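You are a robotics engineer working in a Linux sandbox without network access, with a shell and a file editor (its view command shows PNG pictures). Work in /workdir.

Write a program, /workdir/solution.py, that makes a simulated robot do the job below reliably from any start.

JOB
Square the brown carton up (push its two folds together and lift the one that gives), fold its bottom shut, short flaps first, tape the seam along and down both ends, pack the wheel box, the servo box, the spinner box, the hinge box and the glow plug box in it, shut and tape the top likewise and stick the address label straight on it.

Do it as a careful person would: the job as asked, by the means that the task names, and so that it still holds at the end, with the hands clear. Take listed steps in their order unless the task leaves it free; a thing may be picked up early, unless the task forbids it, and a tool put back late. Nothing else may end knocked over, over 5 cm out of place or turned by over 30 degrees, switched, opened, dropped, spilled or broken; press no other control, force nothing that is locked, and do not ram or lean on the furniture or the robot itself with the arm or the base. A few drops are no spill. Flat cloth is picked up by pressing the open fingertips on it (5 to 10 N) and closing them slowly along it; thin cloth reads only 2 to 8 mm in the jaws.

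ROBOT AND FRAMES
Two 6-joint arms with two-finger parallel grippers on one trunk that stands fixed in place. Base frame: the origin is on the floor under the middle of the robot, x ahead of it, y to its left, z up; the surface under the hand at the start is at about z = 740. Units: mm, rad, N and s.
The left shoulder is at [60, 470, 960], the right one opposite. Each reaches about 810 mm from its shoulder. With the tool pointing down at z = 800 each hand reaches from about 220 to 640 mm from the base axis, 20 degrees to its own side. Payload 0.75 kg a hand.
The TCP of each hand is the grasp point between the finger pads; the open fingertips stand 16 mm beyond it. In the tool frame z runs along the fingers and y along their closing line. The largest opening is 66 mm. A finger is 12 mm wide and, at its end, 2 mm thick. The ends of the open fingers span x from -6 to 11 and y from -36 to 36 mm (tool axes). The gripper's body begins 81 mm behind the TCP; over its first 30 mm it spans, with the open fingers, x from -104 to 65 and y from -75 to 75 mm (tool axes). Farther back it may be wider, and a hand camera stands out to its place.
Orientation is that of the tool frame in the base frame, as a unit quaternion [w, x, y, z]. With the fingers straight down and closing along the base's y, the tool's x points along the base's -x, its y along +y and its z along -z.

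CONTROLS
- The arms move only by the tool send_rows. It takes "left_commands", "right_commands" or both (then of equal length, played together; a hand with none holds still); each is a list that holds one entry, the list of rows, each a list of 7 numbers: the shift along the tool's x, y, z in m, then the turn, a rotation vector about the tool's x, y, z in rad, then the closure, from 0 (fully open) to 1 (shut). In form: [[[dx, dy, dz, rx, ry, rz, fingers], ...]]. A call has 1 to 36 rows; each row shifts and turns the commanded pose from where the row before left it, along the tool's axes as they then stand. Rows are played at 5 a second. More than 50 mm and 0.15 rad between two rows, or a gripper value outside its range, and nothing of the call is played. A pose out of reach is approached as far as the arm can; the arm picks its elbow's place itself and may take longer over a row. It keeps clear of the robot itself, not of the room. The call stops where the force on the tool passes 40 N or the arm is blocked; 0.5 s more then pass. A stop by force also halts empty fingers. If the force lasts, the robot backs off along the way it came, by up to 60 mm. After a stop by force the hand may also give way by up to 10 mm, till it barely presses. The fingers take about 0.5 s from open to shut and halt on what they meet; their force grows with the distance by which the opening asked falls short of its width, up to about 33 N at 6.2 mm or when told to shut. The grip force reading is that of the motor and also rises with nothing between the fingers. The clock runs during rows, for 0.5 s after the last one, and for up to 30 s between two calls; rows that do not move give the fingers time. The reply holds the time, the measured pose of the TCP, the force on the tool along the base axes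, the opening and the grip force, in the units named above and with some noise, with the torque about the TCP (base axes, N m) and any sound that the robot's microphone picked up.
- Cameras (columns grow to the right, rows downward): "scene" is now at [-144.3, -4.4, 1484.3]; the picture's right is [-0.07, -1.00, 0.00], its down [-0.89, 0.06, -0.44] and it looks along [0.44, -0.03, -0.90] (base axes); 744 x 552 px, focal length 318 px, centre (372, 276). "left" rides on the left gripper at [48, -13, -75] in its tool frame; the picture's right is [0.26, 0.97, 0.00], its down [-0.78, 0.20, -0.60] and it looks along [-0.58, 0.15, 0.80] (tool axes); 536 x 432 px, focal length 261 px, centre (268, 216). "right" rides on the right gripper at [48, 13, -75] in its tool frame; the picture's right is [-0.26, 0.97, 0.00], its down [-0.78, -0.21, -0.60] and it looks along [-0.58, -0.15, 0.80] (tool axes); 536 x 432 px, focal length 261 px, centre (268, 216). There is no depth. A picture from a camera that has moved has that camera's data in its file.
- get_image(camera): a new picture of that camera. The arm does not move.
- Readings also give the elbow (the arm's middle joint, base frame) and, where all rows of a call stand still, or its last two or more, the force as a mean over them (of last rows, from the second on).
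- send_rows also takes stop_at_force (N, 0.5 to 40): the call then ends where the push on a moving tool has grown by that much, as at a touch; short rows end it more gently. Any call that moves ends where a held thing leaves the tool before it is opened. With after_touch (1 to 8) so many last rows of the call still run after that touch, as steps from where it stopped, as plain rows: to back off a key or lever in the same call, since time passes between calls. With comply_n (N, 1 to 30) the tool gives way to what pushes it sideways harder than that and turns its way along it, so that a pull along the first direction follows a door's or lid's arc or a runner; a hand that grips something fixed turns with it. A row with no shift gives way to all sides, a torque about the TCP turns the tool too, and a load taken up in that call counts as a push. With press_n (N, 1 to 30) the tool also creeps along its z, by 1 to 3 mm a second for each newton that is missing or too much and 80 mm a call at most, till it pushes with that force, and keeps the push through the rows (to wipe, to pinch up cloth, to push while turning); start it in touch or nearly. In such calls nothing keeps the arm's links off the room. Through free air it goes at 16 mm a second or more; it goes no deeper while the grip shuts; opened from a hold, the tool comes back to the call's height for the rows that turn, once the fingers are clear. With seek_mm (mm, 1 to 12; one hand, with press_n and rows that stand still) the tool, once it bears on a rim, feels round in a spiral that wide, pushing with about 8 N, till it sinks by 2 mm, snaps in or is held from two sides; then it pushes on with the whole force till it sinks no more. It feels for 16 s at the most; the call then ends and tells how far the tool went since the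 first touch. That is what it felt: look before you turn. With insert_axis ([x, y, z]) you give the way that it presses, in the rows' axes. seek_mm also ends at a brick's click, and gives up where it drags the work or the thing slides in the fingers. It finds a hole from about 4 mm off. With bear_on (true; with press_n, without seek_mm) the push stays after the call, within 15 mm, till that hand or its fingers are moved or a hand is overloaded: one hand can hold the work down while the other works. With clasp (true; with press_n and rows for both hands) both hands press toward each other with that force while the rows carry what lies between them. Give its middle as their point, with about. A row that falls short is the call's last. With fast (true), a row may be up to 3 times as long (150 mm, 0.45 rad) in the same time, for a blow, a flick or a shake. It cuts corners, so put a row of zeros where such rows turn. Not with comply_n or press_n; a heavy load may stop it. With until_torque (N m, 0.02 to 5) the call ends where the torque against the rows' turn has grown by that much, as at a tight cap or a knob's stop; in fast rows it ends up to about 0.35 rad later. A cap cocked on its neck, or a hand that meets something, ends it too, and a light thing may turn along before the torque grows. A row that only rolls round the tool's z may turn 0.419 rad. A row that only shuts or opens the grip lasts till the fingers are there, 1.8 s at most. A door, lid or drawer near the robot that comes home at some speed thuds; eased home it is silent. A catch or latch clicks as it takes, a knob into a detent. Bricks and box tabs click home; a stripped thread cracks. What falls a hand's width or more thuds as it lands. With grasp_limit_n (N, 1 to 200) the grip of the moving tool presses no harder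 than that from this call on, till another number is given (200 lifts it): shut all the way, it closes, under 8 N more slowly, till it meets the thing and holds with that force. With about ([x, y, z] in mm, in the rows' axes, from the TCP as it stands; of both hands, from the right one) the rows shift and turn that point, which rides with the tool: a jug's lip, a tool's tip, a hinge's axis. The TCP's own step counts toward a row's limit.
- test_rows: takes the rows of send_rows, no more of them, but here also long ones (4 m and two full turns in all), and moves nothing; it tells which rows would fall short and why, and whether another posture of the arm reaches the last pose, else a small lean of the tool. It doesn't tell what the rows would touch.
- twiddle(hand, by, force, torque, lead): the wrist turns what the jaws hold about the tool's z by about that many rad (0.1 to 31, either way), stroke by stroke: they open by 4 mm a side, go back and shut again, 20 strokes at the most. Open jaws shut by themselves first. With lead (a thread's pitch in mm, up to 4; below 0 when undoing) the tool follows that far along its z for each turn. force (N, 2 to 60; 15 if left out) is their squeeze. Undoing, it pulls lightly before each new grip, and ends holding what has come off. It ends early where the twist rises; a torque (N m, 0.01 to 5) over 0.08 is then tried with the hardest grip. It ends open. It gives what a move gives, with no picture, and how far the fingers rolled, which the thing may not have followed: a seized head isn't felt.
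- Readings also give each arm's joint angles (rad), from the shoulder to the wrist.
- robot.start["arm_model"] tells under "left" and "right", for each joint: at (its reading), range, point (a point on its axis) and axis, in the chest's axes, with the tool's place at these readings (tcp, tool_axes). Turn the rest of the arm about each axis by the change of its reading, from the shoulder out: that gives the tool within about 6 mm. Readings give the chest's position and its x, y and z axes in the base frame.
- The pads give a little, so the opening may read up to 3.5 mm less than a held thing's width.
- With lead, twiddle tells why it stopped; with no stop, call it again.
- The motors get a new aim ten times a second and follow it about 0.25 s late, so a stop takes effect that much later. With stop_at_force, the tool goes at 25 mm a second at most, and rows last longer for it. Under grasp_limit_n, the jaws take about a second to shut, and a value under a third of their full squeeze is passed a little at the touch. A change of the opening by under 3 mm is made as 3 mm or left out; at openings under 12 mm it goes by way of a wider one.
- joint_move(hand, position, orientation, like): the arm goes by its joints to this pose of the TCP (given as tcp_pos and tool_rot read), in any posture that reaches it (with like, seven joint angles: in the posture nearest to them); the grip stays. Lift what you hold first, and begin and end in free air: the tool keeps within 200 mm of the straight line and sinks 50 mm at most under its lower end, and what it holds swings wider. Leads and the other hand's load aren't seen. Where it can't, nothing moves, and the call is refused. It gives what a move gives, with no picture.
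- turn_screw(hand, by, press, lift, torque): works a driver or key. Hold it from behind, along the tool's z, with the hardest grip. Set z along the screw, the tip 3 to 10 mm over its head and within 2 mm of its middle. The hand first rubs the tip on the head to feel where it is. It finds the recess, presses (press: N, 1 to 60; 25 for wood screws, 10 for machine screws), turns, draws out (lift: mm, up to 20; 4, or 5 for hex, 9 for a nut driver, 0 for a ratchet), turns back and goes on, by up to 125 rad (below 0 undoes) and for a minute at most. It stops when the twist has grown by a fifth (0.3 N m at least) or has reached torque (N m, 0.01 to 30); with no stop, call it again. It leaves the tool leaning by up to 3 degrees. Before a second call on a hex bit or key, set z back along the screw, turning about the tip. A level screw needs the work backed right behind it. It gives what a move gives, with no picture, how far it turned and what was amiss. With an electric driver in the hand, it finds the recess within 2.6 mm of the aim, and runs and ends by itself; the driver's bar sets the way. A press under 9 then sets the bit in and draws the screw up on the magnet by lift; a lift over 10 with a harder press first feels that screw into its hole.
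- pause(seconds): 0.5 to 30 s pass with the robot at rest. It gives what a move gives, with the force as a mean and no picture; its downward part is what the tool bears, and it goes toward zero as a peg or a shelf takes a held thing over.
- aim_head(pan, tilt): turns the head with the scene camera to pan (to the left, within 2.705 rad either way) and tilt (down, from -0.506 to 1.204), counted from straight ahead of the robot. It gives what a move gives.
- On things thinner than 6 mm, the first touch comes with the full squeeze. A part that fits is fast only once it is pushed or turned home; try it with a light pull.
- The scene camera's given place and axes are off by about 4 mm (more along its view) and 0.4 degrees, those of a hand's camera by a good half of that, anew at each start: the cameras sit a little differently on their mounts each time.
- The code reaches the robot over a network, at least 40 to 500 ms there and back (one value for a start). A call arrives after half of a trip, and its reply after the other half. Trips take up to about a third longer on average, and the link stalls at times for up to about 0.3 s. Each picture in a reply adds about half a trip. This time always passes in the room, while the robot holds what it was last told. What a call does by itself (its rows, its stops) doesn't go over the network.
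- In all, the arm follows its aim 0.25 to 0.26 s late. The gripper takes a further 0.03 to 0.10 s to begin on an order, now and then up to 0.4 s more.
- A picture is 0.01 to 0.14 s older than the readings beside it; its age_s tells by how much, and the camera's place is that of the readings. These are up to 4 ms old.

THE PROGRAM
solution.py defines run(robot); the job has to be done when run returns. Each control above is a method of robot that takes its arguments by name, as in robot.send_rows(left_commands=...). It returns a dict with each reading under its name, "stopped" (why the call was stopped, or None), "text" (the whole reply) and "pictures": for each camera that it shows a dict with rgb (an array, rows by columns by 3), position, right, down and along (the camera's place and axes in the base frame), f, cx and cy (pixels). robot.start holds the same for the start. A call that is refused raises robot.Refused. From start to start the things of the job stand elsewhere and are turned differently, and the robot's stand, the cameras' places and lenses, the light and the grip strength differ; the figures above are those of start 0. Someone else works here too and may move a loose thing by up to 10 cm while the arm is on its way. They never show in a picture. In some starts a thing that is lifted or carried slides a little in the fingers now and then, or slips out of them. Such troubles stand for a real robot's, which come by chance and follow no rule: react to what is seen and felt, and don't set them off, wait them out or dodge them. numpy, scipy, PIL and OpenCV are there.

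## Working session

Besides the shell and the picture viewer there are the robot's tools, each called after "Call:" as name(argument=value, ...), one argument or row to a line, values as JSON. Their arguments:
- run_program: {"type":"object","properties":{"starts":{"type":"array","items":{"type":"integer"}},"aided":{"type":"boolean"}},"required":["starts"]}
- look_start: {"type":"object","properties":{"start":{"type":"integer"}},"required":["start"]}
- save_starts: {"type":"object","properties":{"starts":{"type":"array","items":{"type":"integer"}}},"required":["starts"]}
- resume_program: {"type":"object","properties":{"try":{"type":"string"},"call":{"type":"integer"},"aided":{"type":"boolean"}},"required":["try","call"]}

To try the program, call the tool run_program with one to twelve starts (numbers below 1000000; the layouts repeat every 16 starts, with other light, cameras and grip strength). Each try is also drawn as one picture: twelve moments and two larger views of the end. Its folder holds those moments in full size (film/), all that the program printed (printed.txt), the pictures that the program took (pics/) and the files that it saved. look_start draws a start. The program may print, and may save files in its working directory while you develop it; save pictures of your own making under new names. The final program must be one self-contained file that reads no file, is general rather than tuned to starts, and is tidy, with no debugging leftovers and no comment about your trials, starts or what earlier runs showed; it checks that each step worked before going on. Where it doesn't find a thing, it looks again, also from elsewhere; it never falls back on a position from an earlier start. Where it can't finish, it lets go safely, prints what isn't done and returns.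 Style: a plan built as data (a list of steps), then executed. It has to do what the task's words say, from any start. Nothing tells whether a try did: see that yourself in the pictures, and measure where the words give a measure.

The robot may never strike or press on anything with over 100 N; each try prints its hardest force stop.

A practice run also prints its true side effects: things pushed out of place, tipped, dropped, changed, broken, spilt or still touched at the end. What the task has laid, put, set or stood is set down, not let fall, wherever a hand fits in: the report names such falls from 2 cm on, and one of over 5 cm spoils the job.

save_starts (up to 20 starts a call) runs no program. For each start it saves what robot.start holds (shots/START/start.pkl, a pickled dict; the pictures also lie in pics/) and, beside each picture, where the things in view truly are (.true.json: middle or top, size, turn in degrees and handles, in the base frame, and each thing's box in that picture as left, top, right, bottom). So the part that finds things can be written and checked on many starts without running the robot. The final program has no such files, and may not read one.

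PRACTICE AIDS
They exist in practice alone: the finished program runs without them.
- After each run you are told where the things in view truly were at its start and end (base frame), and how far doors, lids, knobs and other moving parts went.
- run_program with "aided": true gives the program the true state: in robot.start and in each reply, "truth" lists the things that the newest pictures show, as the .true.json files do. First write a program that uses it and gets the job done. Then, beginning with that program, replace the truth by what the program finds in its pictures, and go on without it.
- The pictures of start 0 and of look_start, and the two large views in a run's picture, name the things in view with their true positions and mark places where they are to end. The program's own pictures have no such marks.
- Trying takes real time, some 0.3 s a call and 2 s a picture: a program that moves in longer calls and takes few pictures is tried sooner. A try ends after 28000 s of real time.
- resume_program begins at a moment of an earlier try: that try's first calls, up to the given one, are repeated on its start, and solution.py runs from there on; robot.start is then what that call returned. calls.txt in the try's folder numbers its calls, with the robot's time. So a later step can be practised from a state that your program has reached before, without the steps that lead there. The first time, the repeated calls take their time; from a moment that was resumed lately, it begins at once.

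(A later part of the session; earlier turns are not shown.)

```bash
cd /workdir; cat src/20_sight.py
```

```text
# ---------------------------------------------------------------- pictures

class View:
    """A picture, where its camera truly was, and what stood in its way: balls (centres, radii) and boxes."""

    def __init__(self, picture, arm=None, balls=(np.zeros((0, 3)), np.zeros(0)), screens=(STAND,)):
        self.rgb = np.asarray(picture['rgb'], np.float32)
        self.focal, self.middle = picture['f'], vec(picture['cx'], picture['cy'])
        axes = Rotation.from_matrix(np.column_stack([picture['right'], picture['down'], picture['along']]))
        self.pose = self.told = pose(picture['position'], axes.as_matrix())
        self.arm, self.balls, self.screens = arm, balls, screens
        self.doubtful = np.zeros(self.rgb.shape[:2], np.float32)
        if arm:
            self.joints = arm.joints.copy()
            self.residue = inverse(arm.ideal(arm.joints)) @ arm.read_pose
            self.mount = inverse(arm.read_pose) @ self.told
            self.pose = self.placed(arm.errors)

    def placed(self, errors):
        """The camera's pose under a guess at its errors (those of its arm, if it rides on one)."""
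        if not self.arm:
            return self.told @ pose(errors[:3], rot(errors[3:]))
        mount = pose(self.mount[:3, 3] + errors[12:15], rot(errors[15:18]) @ self.mount[:3, :3])
        return self.arm.true(self.joints, errors) @ self.residue @ mount

    @property
    def eye(self):
        return self.pose[:3, 3]

    def project(self, points, camera=None):
        local = apply(inverse(self.pose if camera is None else camera), points)
        return local[..., :2] / np.maximum(local[..., 2:], 1) * self.focal + self.middle

    def onto(self, pixel, height):
        """The point at some height that shows in a pixel."""
        ray = self.pose[:3, :3] @ np.r_[(pixel - self.middle) / self.focal, 1]
        return self.eye + ray * (height - self.eye[2]) / ray[2]

    def sees(self, points, margin=4):
        """Which points lie inside the picture and are not hidden."""
        pixels = self.project(points)
        inside = ((pixels > margin) & (pixels < vec(*self.rgb.shape[1::-1]) - margin)).all(-1)
        centres, radii = self.balls[0] - self.eye, self.balls[1]
        far = norm(points - self.eye, axis=-1, keepdims=True)
        depth = (points - self.eye) / far @ centres.T
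        square = (centres ** 2).sum(1)
        blocked = (depth > 0) & (depth < far) & (square - depth ** 2 < radii ** 2) & (square > 2 * radii ** 2)
        return inside & ~blocked.any(-1) & ~self.screened(points) & (self.sample(pixels, self.doubtful) < 0.5)

    def screened(self, points):
        hidden = np.zeros(points.shape[:-1], bool)
        for frame, half in self.screens:
            eye = apply(inverse(frame), self.eye)
            rays = apply(inverse(frame), points) - eye + 1e-9
            low, high = (-half - 3 - eye) / rays, (half + 3 - eye) / rays
            enter, leave = np.minimum(low, high).max(-1), np.maximum(low, high).min(-1)
            hidden |= (enter < leave) & (enter > 0) & (enter < 1)
        return hidden

    def sample(self, pixels, image):
        """The image's values at an array of pixel places; zero outside it."""
        places = np.float32(np.clip(pixels - 0.5, -9, 9999)).reshape(1, -1, 2)
        parts = [cv2.remap(image, places[:, i:i + 30000], None, cv2.INTER_LINEAR)[0]
                 for i in range(0, places.shape[1], 30000)]
        return np.concatenate(parts or [image[0, :0]]).reshape(pixels.shape[:-1] + image.shape[2:])

    def at(self, points, image):
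        return self.sample(self.project(points), image)

    def covered_by(self, solids, margin=0):
        """1 for the pixels on which convex solids fall, or within some pixels of them."""
        mask = np.zeros(self.rgb.shape[:2], np.uint8)
        for pixels in np.clip(self.project(solids), -5000, 5000):
            cv2.fillConvexPoly(mask, cv2.convexHull(np.int32(pixels)), 1)
        return cv2.dilate(mask, np.ones((2 * margin + 1,) * 2, np.uint8))

    def profiles(self, pixels, normals, offsets, image):
        """The image along short lines through the pixels, smoothed a little across them."""
        lines = pixels[:, None] + normals[:, None] * offsets[..., None]
        return sum(self.sample(lines + k * normals[:, None, ::-1] * (1, -1), image) for k in (-1, 0, 1)) / 3

    def balance(self, grey):
        """Works out colour measures, given the colour that the bare bench has in this camera."""
        red, green, blue = np.moveaxis(cv2.GaussianBlur(self.rgb, (0, 0), 0.6) / np.float32(grey), 2, 0)
        self.light = (red + green + blue) / 3
        a, b = red - (green + blue) / 2, 0.866 * (green - blue)
        self.hue, self.saturation = deg(np.arctan2(b, a)), np.hypot(a, b) / (self.light + 0.08)
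        return self

    def tint(self, hue, spread, low, high):
        """0 to 1 for each pixel: how far its saturation goes from low to high, if it is near a hue (degrees)."""
        off = np.abs(wrap(self.hue - hue, 360))
        return np.float32(ramp(self.saturation, low, high) * ramp(off, 1.3 * spread, 0.7 * spread))


def ramp(values, low, high):
    return np.clip((values - low) / (high - low), 0, 1)


def peaks(scores, offsets):
    """For each row of scores, the offset of its peak and the score there (zero if the peak is at an end)."""
    rows, best = np.arange(len(scores)), scores.argmax(1)
    k = np.clip(best, 1, len(offsets) - 2)
    a, b, c = (scores[rows, k + d] for d in (-1, 0, 1))
    share = np.clip(0.5 * (a - c) / np.minimum(a - 2 * b + c, -1e-6), -1, 1)
    return offsets[k] + share * (offsets[1] - offsets[0]), np.where(best == k, b, 0)


def grid(xs, ys, z=0):
    return np.array([(x, y, z) for x in xs for y in ys], float)


def on_bench(x, y, yaw):
    return pose((x, y, BENCH), rot_z(yaw))


def plan_of(frame):
    return vec(*frame[:2, 3], yaw_of(frame[:3, 0]))


# ---------------------------------------------------------------- fitting shapes to pictures
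# A shape is an array of convex solids, each given by its corners.

SIGNS = np.array([(x, y, z) for x in (-1, 1) for y in (-1, 1) for z in (-1, 1)], float)


def cuboid(low, high):
    return (vec(*high) + low + SIGNS * (vec(*high) - low)) / 2


def outline(view, shape, count=150):
    """Points along a shape's outline, as weights on its corners, and the outward normals in the picture."""
    pixels = view.project(shape).reshape(-1, 2)
    hulls = [k * len(solid) + cv2.convexHull(np.float32(solid), returnPoints=False).ravel()
             for k, solid in enumerate(pixels.reshape(len(shape), -1, 2))]
    starts, ends = np.concatenate(hulls), np.concatenate([np.roll(hull, -1) for hull in hulls])
    runs = pixels[ends] - pixels[starts]
    lengths = norm(runs, axis=1) + 1e-9
    normals = runs[:, ::-1] * (1, -1) / lengths[:, None]
    spacing = max(1.5, cv2.arcLength(cv2.convexHull(np.float32(pixels)), True) / count)
    counts = np.round(lengths / spacing).astype(int)
    edge = np.repeat(np.arange(len(counts)), counts)
    share = np.concatenate([(np.arange(n) + 0.5) / max(n, 1) for n in counts])
    weights = np.zeros((len(edge), len(pixels)))
    weights[np.arange(len(edge)), starts[edge]], weights[np.arange(len(edge)), ends[edge]] = 1 - share, share
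    beside = view.project(weights @ shape.reshape(-1, 3)) + 0.2 * normals[edge]
    beyond = beside @ normals.T - (pixels[starts] * normals).sum(1)
    firsts = np.cumsum([0] + [len(hull) for hull in hulls[:-1]])
    free = (np.maximum.reduceat(beyond, firsts, axis=1) > 0).all(1)
    return weights[free], normals[edge][free]


def search(view, image, shape, frame, reach, yaws, step):
    """Shifts (by up to reach) and turns a shape's frame to where the image best shows it. Returns frame and score."""
    steps = np.arange(-reach, reach + 1e-6, step)
    shifts = grid(steps, steps)
    best = frame, 0
    for yaw in yaws:
        trial = turned(frame, yaw * Z, frame[:3, 3])
        weights, normals = outline(view, apply(trial, shape), 70)
        points = weights @ apply(trial, shape).reshape(-1, 3)
        out = 1.2 * step * normals @ view.pose[:3, :2].T
        places = points + shifts[:, None]
        falls = view.at(places - out, image) - view.at(places + out, image)
        scores = (falls * ~view.screened(places + out)).mean(1) if len(points) else np.zeros(1)
        if scores.max() > best[1]:
            best = shifted(trial, shifts[scores.argmax()]), scores.max()
    return best


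def edges_in(image):
    """A marker that finds where an image falls off near a shape's outline."""
    def mark(view, shape, reach):
        weights, normals = outline(view, shape)
        seen = view.sees(weights @ shape.reshape(-1, 3))
        weights, normals = weights[seen], normals[seen]
        if not seen.any():
            return weights, normals, normals, 0
        pixels = view.project(weights @ shape.reshape(-1, 3))
        offsets = np.arange(-reach - 2.5, reach + 2.51, 0.5)
        kernel = np.float32([[1, 2, 3, 3, 2, 0, -2, -3, -3, -2, -1]]) / 11
        falls = cv2.filter2D(view.profiles(pixels, normals, offsets, image), -1, kernel)[:, 5:-5]
        shift, fall = peaks(falls - 0.1 * (offsets[5:-5] / reach) ** 2, offsets[5:-5])
        pixels = pixels + normals * shift[:, None]
        inner, outer = (view.sample(pixels + k * normals, view.light) for k in (-3, 3))
        found = (fall > 0.25) & (inner > 0) & (outer > 0)
        return weights[found], normals[found], pixels[found], seen.sum()
    return mark


def adjust(sights, model, guess, spread, reaches):
    """Fits values so that shapes match pictures. A sight is a view and a marker; model(values) gives a camera pose
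    and a shape for each. Returns the values and, for each sight, how many marks agree and how many were in sight."""
    steps = np.zeros(len(guess))
    for reach in reaches:
        marks = []
        for (view, marker), (camera, shape) in zip(sights, model(guess + steps * spread)):
            view.pose = camera
            marks.append(marker(view, shape, reach))

        def misses(trial):
            placed = model(guess + trial * spread)
            return [((view.project(weights @ shape.reshape(-1, 3), camera) - pixels) * normals).sum(1)
                    for (view, _), (camera, shape), (weights, normals, pixels, _) in zip(sights, placed, marks)]

        def softened(trial):
            miss, scale = np.concatenate(misses(trial)), max(0.8, reach / 5)
            return np.r_[np.sign(miss) * scale * np.sqrt(np.log1p((miss / scale) ** 2)), 1.5 * trial]

        steps = least_squares(softened, steps, max_nfev=6).x
    return guess + steps * spread, np.array([((np.abs(miss) < 1.5).sum(), mark[3])
                                             for miss, mark in zip(misses(steps), marks)])


def fit(pictures, shape, guess, spread, reaches=(8, 5, 3, 3)):
    """Fits the values of a shape to (view, image) pairs. Returns them and the share of its outline borne out."""
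    def model(values):
        solids = shape(values)
        return [(view.pose, solids) for view, _ in pictures]

    sights = [(view, edges_in(image)) for view, image in pictures]
    values, counts = adjust(sights, model, vec(*guess), vec(*spread), reaches)
    return values, counts[:, 0].sum() / max(30, counts[:, 1].sum())


# ---------------------------------------------------------------- the carton
# Its frame lies in the middle of the walls: x along the seam, z toward the flaps that are worked on.

LENGTH, WIDTH, CARD = 220.0, 150.0, 3.5
LONG_HINGE, SHORT_HINGE, FLAP = 51.0, 47.0, 75.0
LYING = np.column_stack([Y, -Z, -X])
FLAT = rad(2)


def carton_shape(corner=PI / 2, upper=(0, 0, 0, 0), lower=(0, 0, 0, 0)):
    """Walls and flaps (on the sides +y, -x, -y, +x), each flap folded inward by its angle."""
    long, short = LENGTH * X, WIDTH * heading(corner)
    corners = np.array([long + short, short - long, -long - short, long - short]) / 2
    slabs = []
    for k in range(4):
        a, b = corners[k], corners[(k + 1) % 4]
        along, hinge = unit(b - a), SHORT_HINGE if k % 2 else LONG_HINGE
        out = vec(along[1], -along[0], 0)
        slabs.append((a - hinge * Z, b - a, 2 * hinge * Z, CARD * out))
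        for up, angle in ((Z, upper[k]), (-Z, lower[k])):
            c, s = np.cos(angle), np.sin(angle)
            slabs.append((a + hinge * up + 2 * along, b - a - 4 * along, FLAP * (c * up - s * out),
                          CARD * (c * out + s * up)))
    slabs = np.array(slabs)
    return slabs[:, :1] + (SIGNS + 1) / 2 @ slabs[:, 1:]


def lying(x, y, yaw, corner):
    """The frame of the carton as it lies on its front wall, bottom flaps toward the robot."""
    return on_bench(x, y, yaw) @ pose((CARD + WIDTH / 2 * np.sin(corner)) * Z, LYING)


def cardlike(view):
    return view.tint(35, 22, 0.08, 0.3) * np.float32(ramp(view.saturation, 0.92, 0.72))


# ---------------------------------------------------------------- the mat, by which all cameras are calibrated

MAT_HALF, LINE_HALF = vec(142, 207, 0), vec(140.7, 205.7, 0)
MAT = cuboid(-MAT_HALF, MAT_HALF)[None]
LINE = np.vstack([grid((-1, 1), np.linspace(-0.96, 0.96, 44)), grid(np.linspace(-0.95, 0.95, 30), (-1, 1))])
ARM_ERRORS = np.r_[0.02, 0.015, 0.015, 0.05, 0.04, 0.04, [4] * 3, [0.004] * 3, [2] * 3, [0.003] * 3]
HEAD_ERRORS = vec(4, 4, 7, 0.006, 0.006, 0.006)


def bluish(view):
    return view.tint(215, 40, 0.1, 0.3)


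def white_line(view, points, reach):
    """A marker that finds the mat's white line near the points where it is expected."""
    inward = -np.trunc(LINE) @ rot_z(yaw_of(points[1] - points[0]) - PI / 2).T
    pixels = view.project(points)
    runs = view.project(points + np.cross(inward, Z)) - pixels
    normals = runs[:, ::-1] * (1, -1) / (norm(runs, axis=1, keepdims=True) + 1e-9)
    scale = ((view.project(points + inward) - pixels) * normals).sum(1, keepdims=True)
    normals, beside = normals * np.sign(scale), np.maximum(2, 2.5 * np.abs(scale))
    offsets = np.arange(-reach, reach + 0.1, 0.5)
    on, inner, outer = (view.profiles(pixels, normals, offsets + k * beside, view.light) for k in (0, 1, -1))
    on_mat = view.profiles(pixels, normals, offsets + 1.6 * beside, bluish(view)) > 0.5
    shift, height = peaks((2 * on - inner - outer) / (on + 0.05) * on_mat * (on > np.maximum(inner, outer)), offsets)
    seen = view.sees(points, -reach)
    found = (height > 0.15) & seen
    return np.eye(len(points))[found], normals[found], (pixels + normals * shift[:, None])[found], seen.sum()


def bench_grey(views):
    """The colour of the bare bench in some views of one camera."""
    spots = grid(range(250, 600, 12), range(-650, 500, 12), BENCH)
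    colours = np.vstack([view.at(spots, view.rgb)[view.sees(spots)] for view in views])
    colours = colours[np.ptp(colours, axis=1) < 0.2 * colours.mean(1)]
    if len(colours) < 30:
        raise Trouble('a camera does not see the bench')
    light = colours.mean(1)
    return colours[(light >= np.percentile(light, 45)) & (light <= np.percentile(light, 75))].mean(0)


def find_mat(view):
    """The mat's rough frame in a picture of the head camera."""
    covered = np.maximum(bluish(view), 0.5 * cardlike(view))
    rough, _ = search(view, cv2.blur(covered, (5, 5)), MAT, on_bench(440, -80, 0), 220, rad(np.arange(-12, 13, 3)), 7)
    plan, support = fit([(view, bluish(view))], lambda p: apply(on_bench(*p), MAT), plan_of(rough), (30, 30, 0.1))
    if support < 0.15:
        raise Trouble('the packing mat is not to be seen')
    return on_bench(*plan)


def find_flat(view, near):
    """Where the flat carton lies (x, y, yaw)."""
    image, shape = cardlike(view), carton_shape(FLAT)
    rough, _ = search(view, cv2.blur(image, (5, 5)), apply(inverse(on_bench(0, 0, 0)) @ lying(0, 0, 0, FLAT), shape),
                      near, 140, rad(np.arange(-32, 33, 4)), 7)
    plan, support = fit([(view, image)], lambda p: apply(lying(*p, FLAT), shape), plan_of(rough), (30, 30, 0.1))
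    if support < 0.5:
        raise Trouble('the flat carton is not to be seen')
    return plan


def calibrate(views, mat, flat):
    """Fits the errors of all cameras and both arms so that the mat's line and the flat carton fall where the views
    show them. Returns the mat's frame, the errors by camera, and by camera how many marks agree."""
    shape, names = carton_shape(FLAT), [view.arm.side if view.arm else 'scene' for view in views]

    def split(values):
        return {'scene': values[6:12], 'left': values[12:30], 'right': values[30:]}

    def model(values):
        line, carton = apply(on_bench(*values[:3]), LINE * LINE_HALF), apply(lying(*values[3:6], FLAT), shape)
        cameras = [view.placed(split(values)[name]) for view, name in zip(views, names)]
        return [(camera, part) for camera in cameras for part in (line, carton)]

    sights = [(view, marker) for view in views for marker in (white_line, edges_in(cardlike(view)))]
    values, counts = adjust(sights, model, np.r_[plan_of(mat), flat, np.zeros(42)],
                            np.r_[[10, 10, 0.02] * 2, HEAD_ERRORS, ARM_ERRORS, ARM_ERRORS], (32, 20, 10, 5, 3))
    agreeing = {name: counts[np.repeat(names, 2) == name, 0].sum() for name in set(names)}
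    return on_bench(*values[:3]), split(values), agreeing
```

```bash
cd /workdir; cat src/30_finders.py; cat dev/harness.py dev/lib2.py tools/build.py
```

```text
# ---------------------------------------------------------------- the boxes, the tape gun and the label

BOXES = {'hinge box': (vec(58, 40, 20), 45), 'glow plug box': (vec(56, 36, 22), 3), 'wheel box': (vec(92, 50, 26), 138),
         'servo box': (vec(62, 45, 30), 223), 'spinner box': (vec(56, 42, 40), 20)}  # size and hue

# The gun's frame lies in its handle: x toward the roller, y toward the roll, z up as it lies on the bench.
ROLL_MIDDLE = vec(131, 27.3, 0)
ROLL = np.array([[ROLL_MIDDLE + 53.3 * heading(a) + z * Z for a in np.arange(32) * PI / 16 for z in (-25, 23)]])
HANDLE = np.array([[(x, s * y, k * z) for x in (-56, 70) for s in (1, -1) for k in (1, -1)
                    for y, z in ((10.5, 11.4), (6.5, 16.4))]])
GUN_HEIGHT = 29.0

# The label's frame lies in its middle, x toward its printed header.
LABEL_HALF, FEEDER_HEIGHT = vec(57, 38, 0), 74.0
LABEL_WHITE = cuboid((-57, -38, 0), (42.5, 38, 0))[None]
FEEDER = cuboid((-24, -58, -FEEDER_HEIGHT), (84, 58, -1.5))[None]


def densest(view, image, region, height, blur):
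    """Where in a region (frame, half sizes) an image is fullest at some height over the bench, and how full."""
    frame, half = region
    xs, ys = (np.arange(-h, h + 1, 3) for h in half)
    points = apply(frame, grid(xs, ys)).reshape(len(xs), len(ys), 3) * (1, 1, 0) + (BENCH + height) * Z
    plan = cv2.GaussianBlur(view.at(points, image) * view.sees(points), (0, 0), blur / 3)
    return points.reshape(-1, 3)[plan.argmax()], plan.max()


def filled(view, image, middle, radius):
    """The convex patch that the image's marks span within some distance of a point, and its middle at that height."""
    patch = np.zeros(image.shape, np.uint8)
    size = view.focal * radius / ((middle - view.eye) @ view.pose[:3, 2])
    cv2.circle(patch, view.project(middle).astype(int).tolist(), int(size), 1, -1)
    _, parts, stats, _ = cv2.connectedComponentsWithStats(patch * (image > 0.5))
    areas = stats[1:, cv2.CC_STAT_AREA]
    patch[:] = 0
    if len(areas):
        large = np.isin(parts, 1 + np.flatnonzero(areas > 0.1 * areas.max()))
        cv2.fillConvexPoly(patch, cv2.convexHull(cv2.findNonZero(np.uint8(large))), 1)
        middle = view.onto(np.argwhere(patch).mean(0)[::-1] + 0.5, middle[2])
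    return cv2.GaussianBlur(np.float32(patch), (0, 0), 0.7), middle


def find_box(view, name, region, mat):
    """A box's frame on the bench and its size as it lies (length, width, height), or None."""
    size, hue = BOXES[name]
    image = view.tint(hue, 8, 0.28, 0.42) if hue < 90 else view.tint(hue, 20, 0.18, 0.3)
    if hue > 200:
        on_mat = (view.covered_by(apply(mat, MAT * 1.04), 4) > 0) & (image > 0.5)
        if on_mat.any():
            image[on_mat & (view.saturation < 1.45 * min(np.median(view.saturation[on_mat]), 0.45))] = 0
    middle, fullness = densest(view, image, region, size[2] * 0.7, 14)
    if fullness < 0.12:
        return None
    middle = filled(view, image, middle, 0.8 * norm(size))[1]
    image, middle = filled(view, image, middle, 0.5 * norm(size) + 18)
    results = []
    for order, handicap in (((0, 1, 2), 0), ((0, 2, 1), 0.15), ((1, 2, 0), 0.15)):
        lie = size[list(order)]
        shape = cuboid(lie * (-0.5, -0.5, 0), lie * (0.5, 0.5, 1))[None]
        rough, _ = search(view, image, shape, on_bench(*middle[:2], 0), 21, rad(np.arange(0, 180, 10)), 3)
        plan, support = fit([(view, image)], lambda p: apply(on_bench(*p), shape), plan_of(rough), (10, 10, 0.2), (6, 3))
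        results.append((support - handicap, on_bench(*plan), lie))
        if results[0][0] > 0.75:
            break
    support, frame, lie = max(results, key=lambda result: result[0])
    return (frame, lie) if support > 0.45 else None


def gun_sights(view):
    return [(view, edges_in(view.tint(31, 9, 0.5, 0.75))), (view, edges_in(view.tint(217, 18, 0.15, 0.4)))]


def find_gun(view, region):
    """The frame of the tape gun as it lies on the bench, or None."""
    hub, fullness = densest(view, view.tint(217, 18, 0.45, 0.65), region, 52, 24)
    if fullness < 0.4:
        return None
    blue, yaws = view.tint(217, 18, 0.2, 0.4), rad(np.arange(-180, 180, 3))
    frames = [tool_at(hub - 23 * Z, rot_z(yaw), ROLL_MIDDLE) for yaw in yaws]
    spine = np.array([apply(frame, grid(range(-40, 61, 5), [0], 14)) for frame in frames])
    rough = plan_of(frames[np.argmax((view.at(spine, blue) * view.sees(spine)).sum(1))])

    def model(plan):
        frame = shifted(on_bench(*plan), GUN_HEIGHT * Z)
        return [(view.pose, apply(frame, ROLL)), (view.pose, apply(frame, HANDLE))]

    plan, counts = adjust(gun_sights(view), model, rough, vec(20, 20, 0.1), (16, 8, 4, 3) if view.arm else (5, 3, 2))
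    if (counts[:, 0] < np.maximum(0.35 * counts[:, 1], 12)).any():
        return None
    return shifted(on_bench(*plan), GUN_HEIGHT * Z)


def whitish(view):
    return np.float32(ramp(view.light, 1.05, 1.55) * ramp(view.saturation, 0.3, 0.2))


def find_label(view, region):
    """The frame of the label as it lies on its feeder, or None."""
    dark, white = np.float32(ramp(view.light, 0.9, 0.6)), whitish(view)
    size = int(view.focal * 16 / norm(region[0][:3, 3] - view.eye)) // 2 * 2 + 1
    white = cv2.morphologyEx(white, cv2.MORPH_CLOSE, np.ones((size, size), np.uint8))
    middle, fullness = densest(view, white, region, FEEDER_HEIGHT, 24)
    if fullness < 0.5:
        return None
    rough, _ = search(view, white, LABEL_WHITE, pose(middle), 36, rad(np.arange(-36, 37, 4)), 3)

    def model(plan):
        frame = shifted(on_bench(*plan), FEEDER_HEIGHT * Z)
        return [(view.pose, apply(frame, LABEL_WHITE)), (view.pose, apply(frame, FEEDER))]

    sights = [(view, edges_in(white)), (view, edges_in(dark))]
    plan, counts = adjust(sights, model, plan_of(rough), vec(10, 10, 0.1), (8, 4, 3) if view.arm else (4, 2))
    return shifted(on_bench(*plan), FEEDER_HEIGHT * Z) if counts[0, 0] > max(0.6 * counts[0, 1], 20) else None

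# ================= development harness =================
import pickle, builtins, base64, traceback, zlib
np.set_printoptions(precision=1, suppress=True, linewidth=200)
def log(*a):
    with open('out.txt','a') as f: builtins.print(*a,file=f)
class Spy:
    def __init__(s,robot): s.r=robot; s.start=robot.start; s.Refused=robot.Refused; s.n=0; s.truth={}; s.k=0; s.t=0
    def __getattr__(s,name):
        f=getattr(s.r,name)
        def g(**kw):
            r=f(**kw)
            if name!='test_rows': s.n+=1
            s.t=r.get('t',s.t)
            if 'truth' in r and name=='get_image': s.truth.update({t['name']:t for t in r['truth']}); s.new=[t['name'] for t in r['truth']]
            extra=[l for l in r['text'].split('\n') if not l.startswith(('t:','left_','right_','left joints','right joints','chest','head','stops so','taken'))]
            if extra and name!='test_rows': log('   TEXT',s.n,[e[:200] for e in extra])
            return r
        return g
_play=Body.play
VERB=[1]
def _p(self,tracks,widths=None,**o):
    goals={a:a.true(t[-1]) for a,t in tracks.items()}
    r=_play(self,tracks,widths,**o)
    if VERB[0]:
      for a,g in goals.items():
        log(f'{self.robot.n:3d} {self.robot.t:5.0f}s',a.side[0],'goal',g[:3,3].round(),'err',a.at[:3,3]-g[:3,3],'%.1f'%deg(gap(a.at,g)[1]),'F',a.force,'w',a.width,'g',self.reply[a.side+'_grasp_force'],'STOP' if r else '')
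    return r
Body.play=_p
def snap(b,*cams,keys=()):
    b.robot.truth={}
    for c in cams or ('scene',):
        r=b.call('get_image',camera=c); p=r['pictures'][c]; b.robot.k+=1
        cv2.imwrite(f's{b.robot.k:02d}_{c[0]}.png',p['rgb'][:,:,::-1]); pickle.dump((View(p,getattr(b,c,None)).pose,p['f'],p['cx'],p['cy'],b.left.at,b.right.at,r.get('truth')),open(f's{b.robot.k:02d}_{c[0]}.pkl','wb'))
    T=b.robot.truth
    log(f'   snap{b.robot.k} call {b.robot.n}',' '.join(''.join(w[0] for w in n.split()[2:])+'='+str(int(t['now'])) for n,t in sorted(T.items()) if 'now' in t and 'brown' in n),*[(n.split()[-1],t['centre'],t['yaw'],t['tilt']) for n,t in T.items() if n=='brown carton' or any(k in n for k in keys)])
    return T
def save(obj,b,name):
    r=b.robot; b.robot=None; rep=b.reply; b.reply={k:v for k,v in rep.items() if k not in('pictures','truth')}
    def plain(o):
        return o
    import sys,types
    m=sys.modules.setdefault('sol',types.ModuleType('sol'))
    for k,v in list(globals().items()):
        if isinstance(v,type) and v.__module__ in('<run_path>','__main__','sol'): v.__module__='sol'; setattr(m,k,v)
    pickle.dump((r.n,obj),open(f'state_{name}.pkl','wb')); b.robot=r; b.reply=rep
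    log('== saved',name,'at call',r.n,'t',r.t)
def restore(robot):
    import sys,types
    m=sys.modules.setdefault('sol',types.ModuleType('sol'))
    for k,v in list(globals().items()):
        if isinstance(v,type) and v.__module__ in('<run_path>','__main__','sol'): v.__module__='sol'; setattr(m,k,v)
    n,obj=pickle.loads(zlib.decompress(base64.b64decode(STATE))); robot.n=n
    b=getattr(obj,'body',obj); b.robot=robot
    return obj
def run(robot):
    try: experiment(Spy(robot))
    except Exception: log(traceback.format_exc())
CAL2={'left':[0.02266, 0.0066, 0.00244, -0.07545, -0.01612, -0.01877, -2.58425, -2.8796, 0.54702, 0.002, -0.0053, -0.00029, -0.30448, 3.2258, 1.61033, 0.00145, 0.00406, 0.00016],'right':[0.0128, -0.00071, -0.0074, -0.0345, -0.03146, 0.02749, -6.64075, 0.21559, 0.07606, -1e-05, 0.00407, 0.00021, 1.32824, -0.99176, 0.34194, 0.00211, -0.00087, 4e-05]}
def furnish(b,mat=(415,-85)):
    fresh=Body(b.robot).obstacles; b.obstacles={**getattr(b,'obstacles',{}),**fresh}
    for a in b.arms:
        if not hasattr(a,'load'): a.load=np.zeros((0,4))
    b.obstacles['leaflet']=(pose((mat[0]+145,mat[1]+20,740),rot_y(.42))@pose((40,0,150)),vec(40,210,160))
    b.obstacles['feeder']=(pose((mat[0]+150,mat[1]-290,777)),vec(78,60,39))
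    return b
def begin2(robot):
    if STATE: return furnish(restore(robot))
    b=furnish(Body(robot))
    for a in b.arms: a.errors=np.array(CAL2[a.side]); b.anchor(a)
    b.call('aim_head',pan=-0.1,tilt=0.9)
    return b
def parts(T):
    for n,t in T.items():
        if n.startswith('brown') and 'inside' not in n: log('      ',n[13:] or 'front',t['centre'],t.get('now',''))
def standing(T,default):
    """frame: x along the seam (toward the left wall), z up, origin on the bench"""
    if 'brown carton' not in T: return default
    t=T['brown carton']; u=heading(rad(t['yaw']+180)); th=rad(T['brown carton left wall']['now']) if 'brown carton left wall' in T else PI/2
    c=vec(*t['centre'])+76.75*(np.sin(th)*np.cross(u,Z)-np.cos(th)*u); c[2]=740
    return pose(c,rot_z(yaw_of(u)))
def grasp(g=30,flip=-1): return tool_at(vec(50,0,-19),tool_axes((np.sin(rad(g)),0,-np.cos(rad(g))),y=Y*flip),(0,0,17))
GUN=np.array([(-45,0,0,22),(-15,0,0,22),(15,0,0,22),(50,0,0,26),(126,27,0,62),(180,0,0,38),(210,-20,0,34),(236,-34,0,31)],float)
def gun_at(F,s,z,lean,y=0,roll=0):
    return F@tool_at(vec(s,y,z),rot_x(rad(roll))@np.column_stack([-Z,-X,Y])@rot_z(rad(lean)),(237,-32,0))
def pickup(G,GR,end):
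    """tool poses: tip the gun up on its nose, then turn it to the end attitude (a gun pose)"""
    NOSE=(245,-34,-29); yaw=yaw_of(G[:3,0]); n0=apply(G,NOSE); out=[]
    for be in (0,15,30,45):
        out.append(tool_at(n0-heading(yaw)*1.2*be,rot_z(yaw)@rot_y(rad(be)),NOSE))
    y1=yaw+(yaw_of(end[:3,2])-yaw)%(2*PI); g0=apply(out[-1],(50,0,0)); g1=apply(end,(50,0,0))
    for k,be,up in ((0,53,.3),(.15,58,.6),(.3,65,.9),(.45,70,1),(.6,75,1),(.8,85,1),(1,90,1)):
        p=g0+k**1.5*(g1-g0); p[2]=g0[2]+up*(g1[2]-g0[2])
        out.append(tool_at(p,rot_z(yaw+k*(y1-yaw))@rot_y(rad(be)),(50,0,0)))
    return [g@GR for g in out]
def aim(eye,target,arm):
    s=arm.sign; cam=tool_axes((-.58,-.15*s,.8),x=vec(-.26*s,.97,0)); a=unit(target-eye); r=-unit(np.cross(a,Z))
    return tool_at(eye,np.column_stack([r,np.cross(a,r),a])@cam.T,(48,13*s,-75))
def clasp(arm,C,z,tilt,press,swerve=0,flip=1):
    """open fingertips on the end wall; C = body frame (centre of walls); flip=1: housing toward -z of C"""
    out=-arm.sign*X; t=rad(tilt)
    ax=rot_z(rad(swerve))@tool_axes(-out*np.cos(t)-Z*np.sin(t),x=flip*(Z*np.cos(t)-out*np.sin(t)))
    tips=np.array([(x,y,17) for x in(-6,11) for y in(-34,34)])@ax.T
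    lead=tips[np.argmax(-tips@out)]
    return C@pose(out*(113.5-press-lead@out)+Y*(34*np.sign(lead[1])-lead[1])+Z*(z-tips.mean(0)[2]),ax)
def body(T,default=None):
    n='brown carton inside'
    if 'brown carton' not in T: return default
    t=T['brown carton']; u=heading(rad(t['yaw'])); u*=np.sign(u[1]) ; c=vec(*t['centre']); 
    if n in T: c[:2]=T[n]['top'][:2]
    return pose(c,rot_z(yaw_of(u)))
DIAG=np.arctan2(78.5,113.5)
def cradle(arm,D,tilt,press,w=1):
    """D: frame at the grip height, x along the diagonal toward the left hand"""
    s=-arm.sign; t=rad(tilt); out=s*X
    ax=tool_axes(-out*np.cos(t)-Z*np.sin(t),x=Z*np.cos(t)-out*np.sin(t))
    lead=np.interp(tilt,(-10,10),(-6,11))
    return D@tool_at(out*(138-30.6-press)+w*s*12.4*Y,ax,(lead,0,17))
def shift2(b,F,G,lift=4):
    L,R=b.arms
    def pinch(arm,F,f,up=0): return F@pose((-arm.sign*111.75,0,162+up),tool_axes((0,0,-1),y=f*X))
    P={a:a.easiest([[pinch(a,F,f,50),pinch(a,F,f),pinch(a,F,f,lift)]+[pinch(a,blend(F,G,k/4),f,lift) for k in(1,2,3,4)]+[pinch(a,G,f),pinch(a,G,f,50)] for f in(1,-1)]) for a in b.arms}
    b.swing(P,widths={L:36,R:36}); b.move({a:P[a][1] for a in b.arms}); b.grip({L:0,R:0}); v=VERB[0]; VERB[0]=1
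    b.move({a:P[a][2:-1] for a in b.arms},speed=80); VERB[0]=v; b.grip({L:30,R:30}); b.move({a:P[a][-1] for a in b.arms})
def upright(T,default):
    t=T.get('brown carton inside')
    return pose((*t['top'][:2],740),rot_z(rad(t['yaw']%180))) if t else default
# build.py EXPERIMENT.py [STATE.pkl]  -> solution.py = src/*.py + dev/harness.py + experiment (+ embedded state)
# build.py final -> solution.py = src/*.py
import sys,glob,base64,zlib,ast,pickle
s='\n\n'.join(open(f).read() for f in sorted(glob.glob('/workdir/src/*.py')))
if sys.argv[1]!='final':
    s+=open('/workdir/dev/harness.py').read()+open('/workdir/dev/lib2.py').read()+open(sys.argv[1]).read()
    if len(sys.argv)>2:
        raw=open(sys.argv[2],'rb').read(); s+='\nSTATE=%r\n'%base64.b64encode(zlib.compress(raw)).decode()
        import pickletools; print('call',next(a for o,a,p in pickletools.genops(raw) if o.name.startswith('BININT')))
    else: s+='\nSTATE=None\n'
ast.parse(s); open('/workdir/solution.py','w').write(s)
```

```bash
cd /workdir; for e in 13 14 15 16 17 21; do echo "### e$e"; cat dev/e$e.py; done
```

```text
### e13
def parts(T):
    for n,t in T.items():
        if n.startswith('brown') and 'inside' not in n: log('      ',n[13:] or 'front',t['centre'],t.get('yaw'),t.get('tilt'),t.get('now',''))
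def experiment(robot):
    b=begin2(robot); L,R=b.arms; VERB[0]=0
    F=pose((416,-120,0)); dz={L:0,R:0}
    def tip(arm,y,z,t): return F@tool_at(vec(0,y,z+dz[arm]),tool_axes((0,arm.sign*np.sin(rad(t)),-np.cos(rad(t))),x=X),(0,2*arm.sign,17))
    def now(arm): return apply(inverse(F)@arm.at,(0,2*arm.sign,17))-(0,0,dz[arm])
    b.swing({L:[tip(L,232,800,31)],R:[tip(R,-162,800,40)]},widths={L:0,R:0})
    b.move({L:tip(L,232,736,31),R:tip(R,-162,736,40)},speed=60,dwell=2); log('touch',now(L),now(R),L.force,R.force)
    if not globals().get('DRY'): dz={L:now(L)[2]-742,R:now(R)[2]-742.5}
    b.move({L:tip(L,230,747,31),R:tip(R,-160,756,40)},speed=60)
    def both(a,press,sh):
        C=vec(-sh,743.5)+150*vec(-np.cos(rad(a)),np.sin(rad(a))); d=unit(vec(220-sh,743.5)-C)
        return tip(L,220-sh-press,np.interp(a,(17,30,45),(741.5,745,749)),np.interp(a,(60,90),(31,43))),tip(R,*(C+press*d+(0,2*(a<20))),np.interp(a,(45,90),(40,55)))
    def go(steps,**k):
        p=[both(*s) for s in steps]; b.move({L:[a for a,_ in p],R:[c for _,c in p]},**k)
    go([(2,-8,0)],speed=40,dwell=1); go([(2,18,0)],speed=25); go([(17,16,0)],speed=40)
    go([(25,10,0),(35,5,10),(45,3,25),(60,2,50),(75,2,70),(90,2,70)],speed=80); snap(b)
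    def bent(rho,h1,h2,out=0,sh=70):
        r=rad(rho)
        return tip(L,-sh+220*np.cos(r)+1.5+out,743.5+220*np.sin(r)+h1,np.interp(rho,(0,20),(45,60))),tip(R,-sh-1.5-out,894.5-h2,60)
    def bend(steps,**k):
        p=[bent(*s) for s in steps]; b.move({L:[a for a,_ in p],R:[c for _,c in p]},**k)
    bend([(0,14,0),(10,14,0),(20,14,0)],speed=50); snap(b)
    bend([(30,14,0),(40,14,0),(46,14,0)],speed=70); b.call('pause',seconds=15); snap(b)
    bend([(40,14,0),(30,14,0),(20,14,0),(10,14,0),(2,10,0,3)],speed=90); snap(b)
    bend([(0,20,-6,20),(0,60,-30,50)],speed=80); snap(b); b.call('pause',seconds=10); snap(b)
    save(b,b,'tube')
### e14
def parts(T):
    for n,t in T.items():
        if n.startswith('brown') and 'inside' not in n: log('      ',n[13:] or 'front',t['centre'],t.get('now',''))
def experiment(robot):
    b=begin2(robot); L,R=b.arms; VERB[0]=0
    c=vec(331,-81,895)
    def run(az,FL,t0=15):
        grasp=lambda t:tool_axes(rot_y(rad(t))@heading(rad(az)),y=rot_y(rad(t))@Z*FL)
        p=c+vec(-37.5+16,10,0)
        G=pose(p,grasp(t0)); end=vec(400+77,-100)
        def at(t,lift):
            u=1-np.cos(rad(t)); xy=p[:2]+(end-p[:2])*u+(150*np.sin(rad(min(t,t0)))*(1-u),0)*np.ones(2)
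            return pose((*xy,740+lift+236*np.sin(rad(t))+153*np.cos(rad(t))),grasp(max(t,t0)))
        return [shifted(G,-50*G[:3,2]),G]+[at(t,10) for t in (t0,30,45,60,75,90)]+[at(90,0)]
    P=R.easiest([run(az,FL) for az in (15,25) for FL in (1,-1)])
    b.obstacles['carton']=(pose((422,-86,817)),vec(126,126,78))
    b.swing({R:P},widths={R:40})
    b.move({R:P[1]},speed=80); b.grip({R:0})
    b.move({R:P[2:-1]}); b.move({R:P[-1]},speed=50)
    b.grip({R:30}); b.move({R:shifted(P[-1],-60*P[-1][:3,2])}); T=snap(b,'scene'); parts(T)
    b.obstacles['carton']=(pose((402,-100,866)),vec(80,126,126))
    cen=vec(402,-95,913); 
    if T:
        l,r=(vec(*T[f'brown carton {s} bottom flap']['centre']) for s in('left','right')); cen=(l+r)/2; cen[2]=913
    def tip(arm,al,r,t,flip,off=0):
        out=-arm.sign*Y; a=rad(al); along=-out*np.sin(rad(t))-Z*np.cos(rad(t))
        d=Z*np.cos(a)-out*np.sin(a); n=out*np.cos(a)+Z*np.sin(a)
        corner=np.interp(t+al,(80,100),(1,-1))
        ax=tool_axes(along,x=-flip*out)
        return tool_at(cen+110*out+r*d+(3.5+off)*n,ax,(2.5+8.5*corner*flip,0,17))
    keys=[(0,60,35,25),(0,60,35,0),(15,60,35,0),(30,58,35,0),(60,50,30,0),(90,40,25,0),(115,34,20,0),(135,30,18,0)]
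    P={a:a.easiest([[shifted(tip(a,*keys[0][:3],f,25),20*Z)]+[tip(a,al,r,t,f,o) for al,r,t,o in keys] for f in(1,-1)]) for a in b.arms}
    b.swing(P,widths={L:66,R:66}); b.move({a:P[a][1] for a in b.arms}); b.settle(L,R,tries=1); snap(b)
    save(b,b,'stand'); VERB[0]=1
    for i,j in((2,4),(4,5),(5,6),(6,7),(7,8),(8,9)):
        b.move({a:P[a][i:j] for a in b.arms},speed=40); snap(b)
    VERB[0]=0
    b.move({a:[P[a][6],shifted(P[a][6],vec(0,-a.sign*30,100))] for a in b.arms},speed=80); parts(snap(b))
    save(b,b,'short')
### e15
def parts(T):
    for n,t in T.items():
        if n.startswith('brown') and 'inside' not in n: log('      ',n[13:] or 'front',t['centre'],t.get('now',''))
def standing(T,default):
    """frame: x along the seam (toward the left wall), z up, origin on the bench"""
    if 'brown carton' not in T: return default
    t=T['brown carton']; u=heading(rad(t['yaw']+180)); th=rad(T['brown carton left wall']['now']) if 'brown carton left wall' in T else PI/2
    c=vec(*t['centre'])+76.75*(np.sin(th)*np.cross(u,Z)-np.cos(th)*u); c[2]=740
    return pose(c,rot_z(yaw_of(u)))
def experiment(robot):
    b=begin2(robot); L,R=b.arms
    F=standing(snap(b),pose((398,-109,740),rot_z(rad(94))))
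    b.obstacles['carton']=(F@pose((0,0,126)),vec(114,80,126))
    def tip(arm,al,r,t,side,lat=22,off=0):
        out=-arm.sign*X; a=rad(al); along=-out*np.tan(rad(t))-Z+side*Y*np.tan(rad(lat))
        d=Z*np.cos(a)-out*np.sin(a); n=out*np.cos(a)+Z*np.sin(a)
        return F@tool_at(173*Z+110*out+r*d+(3.5+off)*n+side*25*Y,tool_axes(along,x=-side*Y),(11,0,17))
    keys=[(55,60,20,60),(75,58,20,3),(90,55,17,0),(110,55,16,0),(130,55,13,0),(145,55,8,0),(160,55,3,0),(172,55,0,0)]
    P={a:a.easiest([[tip(a,al,r,t,s,off=o) for al,r,t,o in keys] for s in(1,-1)]) for a in b.arms}
    VERB[0]=0; b.swing(P,widths={L:0,R:0}); b.move({a:P[a][1:6] for a in b.arms},speed=80); VERB[0]=1
    for i,j in((6,7),(7,8)):
        b.move({a:P[a][i:j] for a in b.arms},speed=40); snap(b)
    VERB[0]=0
    b.call('pause',seconds=5)
    b.move({a:P[a][6::-1] for a in b.arms},speed=80); snap(b)
    save(b,b,'short')
### e16
def parts(T):
    for n,t in T.items():
        if n.startswith('brown') and 'inside' not in n: log('      ',n[13:] or 'front',t['centre'],t.get('now',''))
def standing(T,default):
    """frame: x along the seam (toward the left wall), z up, origin on the bench"""
    if 'brown carton' not in T: return default
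    t=T['brown carton']; u=heading(rad(t['yaw']+180)); th=rad(T['brown carton left wall']['now']) if 'brown carton left wall' in T else PI/2
    c=vec(*t['centre'])+76.75*(np.sin(th)*np.cross(u,Z)-np.cos(th)*u); c[2]=740
    return pose(c,rot_z(yaw_of(u)))
def grasp(g=30,flip=-1): return tool_at(vec(40,0,-19),tool_axes((np.sin(rad(g)),0,-np.cos(rad(g))),y=Y*flip),(0,0,17))
GUN=np.array([(-45,0,0,22),(-15,0,0,22),(15,0,0,22),(50,0,0,26),(126,27,0,62),(180,0,0,38),(210,-20,0,34),(236,-34,0,31)],float)
def gun_at(F,s,z,lean,y=0,roll=0):
    return F@tool_at(vec(s,y,z),rot_x(rad(roll))@np.column_stack([-Z,-X,Y])@rot_z(rad(lean)),(236,-34,0))
def experiment(robot):
    b=begin2(robot); L,R=b.arms; VERB[0]=0
    F=standing(snap(b),pose((398,-104,740),rot_z(rad(95))))
    b.obstacles['carton']=(F@pose((0,0,126)),vec(114,80,126))
    G=pose((385,-100,740),rot_z(rad(135)))
    def pinch(F,flip,up=0): return F@pose((0,76.75,234+up),tool_axes((.3,0,-1),y=flip*Y))
    P=R.easiest([[pinch(F,f,50),pinch(F,f),pinch(F,f,12),pinch(G,f,12),pinch(G,f,0),pinch(G,f,50)] for f in(1,-1)])
    def long(arm,al,r,t,flip,off=0):
        out=arm.sign*Y; a=rad(al); t=t if arm is R else 22; along=-out*np.tan(rad(t))-Z-X*(arm is L)*np.tan(rad(45))
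        d=Z*np.cos(a)-out*np.sin(a); n=out*np.cos(a)+Z*np.sin(a)
        corner=np.interp(t+al,(80,100),(1,-1))
        return G@tool_at(177*Z+75*out+r*d+(3.5+off)*n,tool_axes(along,x=-flip*out),(2.5+8.5*corner*flip,0,17))
    b.swing({L:[shifted(L.goal,vec(0,150,30))]})
    b.swing({R:P},widths={R:36}); b.move({R:P[1]}); b.grip({R:0}); b.move({R:P[2:5]},speed=80); b.grip({R:30}); b.move({R:P[5]})
    b.obstacles['carton']=(G@pose((0,0,126)),vec(114,80,126))
    G=standing(snap(b),G)
    keys=[(0,60,40,25),(0,60,40,0),(30,58,40,0),(60,52,35,0),(80,48,35,0),(97,48,35,0),(45,55,35,15)]
    P={a:a.easiest([[long(a,al,r,t,f,o) for al,r,t,o in keys] for f in(1,-1)]) for a in b.arms}
    b.swing(P,widths={L:0,R:66}); b.move({a:P[a][1] for a in b.arms}); VERB[0]=1
    for i in (2,3,4,5):
        b.move({a:P[a][i] for a in b.arms},speed=40); snap(b)
    VERB[0]=0
    b.move({a:[P[a][6],shifted(P[a][6],50*Z)] for a in b.arms},speed=80); parts(snap(b))
    save(b,b,'long')
### e17
def parts(T):
    for n,t in T.items():
        if n.startswith('brown') and 'inside' not in n: log('      ',n[13:] or 'front',t['centre'],t.get('now',''))
def standing(T,default):
    """frame: x along the seam (toward the left wall), z up, origin on the bench"""
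    if 'brown carton' not in T: return default
    t=T['brown carton']; u=heading(rad(t['yaw']+180)); th=rad(T['brown carton left wall']['now']) if 'brown carton left wall' in T else PI/2
    c=vec(*t['centre'])+76.75*(np.sin(th)*np.cross(u,Z)-np.cos(th)*u); c[2]=740
    return pose(c,rot_z(yaw_of(u)))
def grasp(g=30,flip=-1): return tool_at(vec(50,0,-19),tool_axes((np.sin(rad(g)),0,-np.cos(rad(g))),y=Y*flip),(0,0,17))
GUN=np.array([(-45,0,0,22),(-15,0,0,22),(15,0,0,22),(50,0,0,26),(126,27,0,62),(180,0,0,38),(210,-20,0,34),(236,-34,0,31)],float)
def gun_at(F,s,z,lean,y=0,roll=0):
    return F@tool_at(vec(s,y,z),rot_x(rad(roll))@np.column_stack([-Z,-X,Y])@rot_z(rad(lean)),(236,-34,0))
def pickup(G,GR,end):
    """tool poses: tip the gun up on its nose, then turn it to the end attitude (a gun pose)"""
    NOSE=(245,-34,-29); yaw=yaw_of(G[:3,0]); n0=apply(G,NOSE); out=[]
    for be in (0,15,30,45):
        out.append(tool_at(n0-heading(yaw)*1.2*be,rot_z(yaw)@rot_y(rad(be)),NOSE))
    y1=yaw+(yaw_of(end[:3,2])-yaw)%(2*PI); g0=apply(out[-1],(50,0,0)); g1=apply(end,(50,0,0))
    for k,be,up in ((0,53,.3),(.15,58,.6),(.3,65,.9),(.45,70,1),(.6,75,1),(.8,85,1),(1,90,1)):
        p=g0+k**1.5*(g1-g0); p[2]=g0[2]+up*(g1[2]-g0[2])
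        out.append(tool_at(p,rot_z(yaw+k*(y1-yaw))@rot_y(rad(be)),(50,0,0)))
    return [g@GR for g in out]
def experiment(robot):
    b=begin2(robot); L,R=b.arms; VERB[0]=0
    F=standing(snap(b),pose((382,-100,740),rot_z(rad(135))))
    b.obstacles['carton']=(F@pose((0,0,116)),vec(114,80,116))
    GR=grasp(); G=pose((362,-543,769),rot_z(rad(5)))
    T=lambda s,z,l,y=0:gun_at(F,s,z,l,y)@GR
    U=pickup(G,GR,gun_at(F,-165,135,0))
    def hold(z,flip,s=55): return F@tool_at(vec(s,0,z),tool_axes((-1.2,0,-1),y=flip*Y),(2.5+8.5*flip,0,17))
    H=L.easiest([[hold(z,f) for z in (250,225,162)] for f in (1,-1)])
    b.swing({R:[shifted(U[0],90*Z)]+U+[T(-124,125,0),T(-124,180,0),T(-60,191,30),T(113,191,58),T(124,125,58)],L:H},widths={R:50,L:66}); b.move({R:U[0]},speed=100); b.grip({R:0})
    VERB[0]=1
    b.move({R:U[1:4]},speed=100); snap(b,keys=('gun',))
    b.move({R:U[4:]},speed=150); snap(b,keys=('gun',))
    R.load=np.c_[apply(inverse(GR),GUN[:,:3]),GUN[:,3]]
    b.move({L:H[1:]},speed=50); b.settle(R); snap(b,'scene','left',keys=('gun',))
    save(b,b,'gun')
    b.move({R:T(-112,125,0)},speed=30); snap(b,keys=('gun','tape'))
    b.move({R:[T(-112,175,0),T(-108,182,0),T(-95,184,5),T(-60,184,10)]},speed=30); snap(b,'scene','left',keys=('gun','tape'))
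    save(b,b,'top')
### e21
def experiment(robot):
    b=begin2(robot); L,R=b.arms; VERB[0]=0
    F=standing(snap(b),pose((382,-100,740),rot_z(rad(135))))
    GR=grasp(); G=pose((362,-543,769),rot_z(rad(5)))
    T=lambda s,z,l,y=0:gun_at(F,s,z,l,y)@GR
    def go(*k,speed=35):
        b.move({R:[T(*p) for p in k]},speed=speed)
        log(b.robot.n,k[-1],'roller',apply(inverse(F)@R.at@inverse(GR),(237,-32,0)),'F',F[:3,:3].T@R.force,R.width)
    hold=lambda z,y=-56:F@tool_at(vec(30,y,z),tool_axes((-.6,1,-1),x=Y),(-6,0,17))
    go((-135,115,0)); go((-122,115,0)); go((-104,115,0)); go((-104,140,0)); go((-104,160,0)); go((-104,178,0)); go((-95,178,3)); go((-75,177,10)); go((-50,177,15)); snap(b)
    b.move({L:shifted(L.goal,vec(0,20,60))}); b.swing({L:[hold(220),hold(160)]},widths={L:0}); b.move({L:hold(160)},speed=50)
    go((0,177,20)); go((50,177,25)); go((90,178,30)); go((108,182,35)); snap(b); save(b,b,'edge')
    go((130,188,45),(145,188,58),(147,175,65),(130,172,68)); go((102,172,68)); go((100,150,68)); go((100,130,68)); go((100,112,68)); snap(b)
    go((112,112,55)); go((122,112,40)); go((135,112,32)); go((165,112,32)); go((190,150,20))
    b.move({L:hold(230)}); b.swing({L:[aim(apply(F,(260,-190,200)),apply(F,(120,0,150)),L)]},widths={L:66}); snap(b,'left')
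    U=pickup(G,GR,gun_at(F,-165,215,0))
    b.move({R:[T(170,230,20),T(0,230,10)]+U[:3:-1]}); b.move({R:U[3::-1]},speed=100); b.grip({R:50}); b.move({R:shifted(U[0],100*Z)}); R.load=np.zeros((0,4)); snap(b,keys=('gun',))
    save(b,b,'taped')
    b.swing({R:[aim(apply(F,(-270,60,270)),apply(F,(-110,0,150)),R)]},widths={R:66}); snap(b,'right')
```

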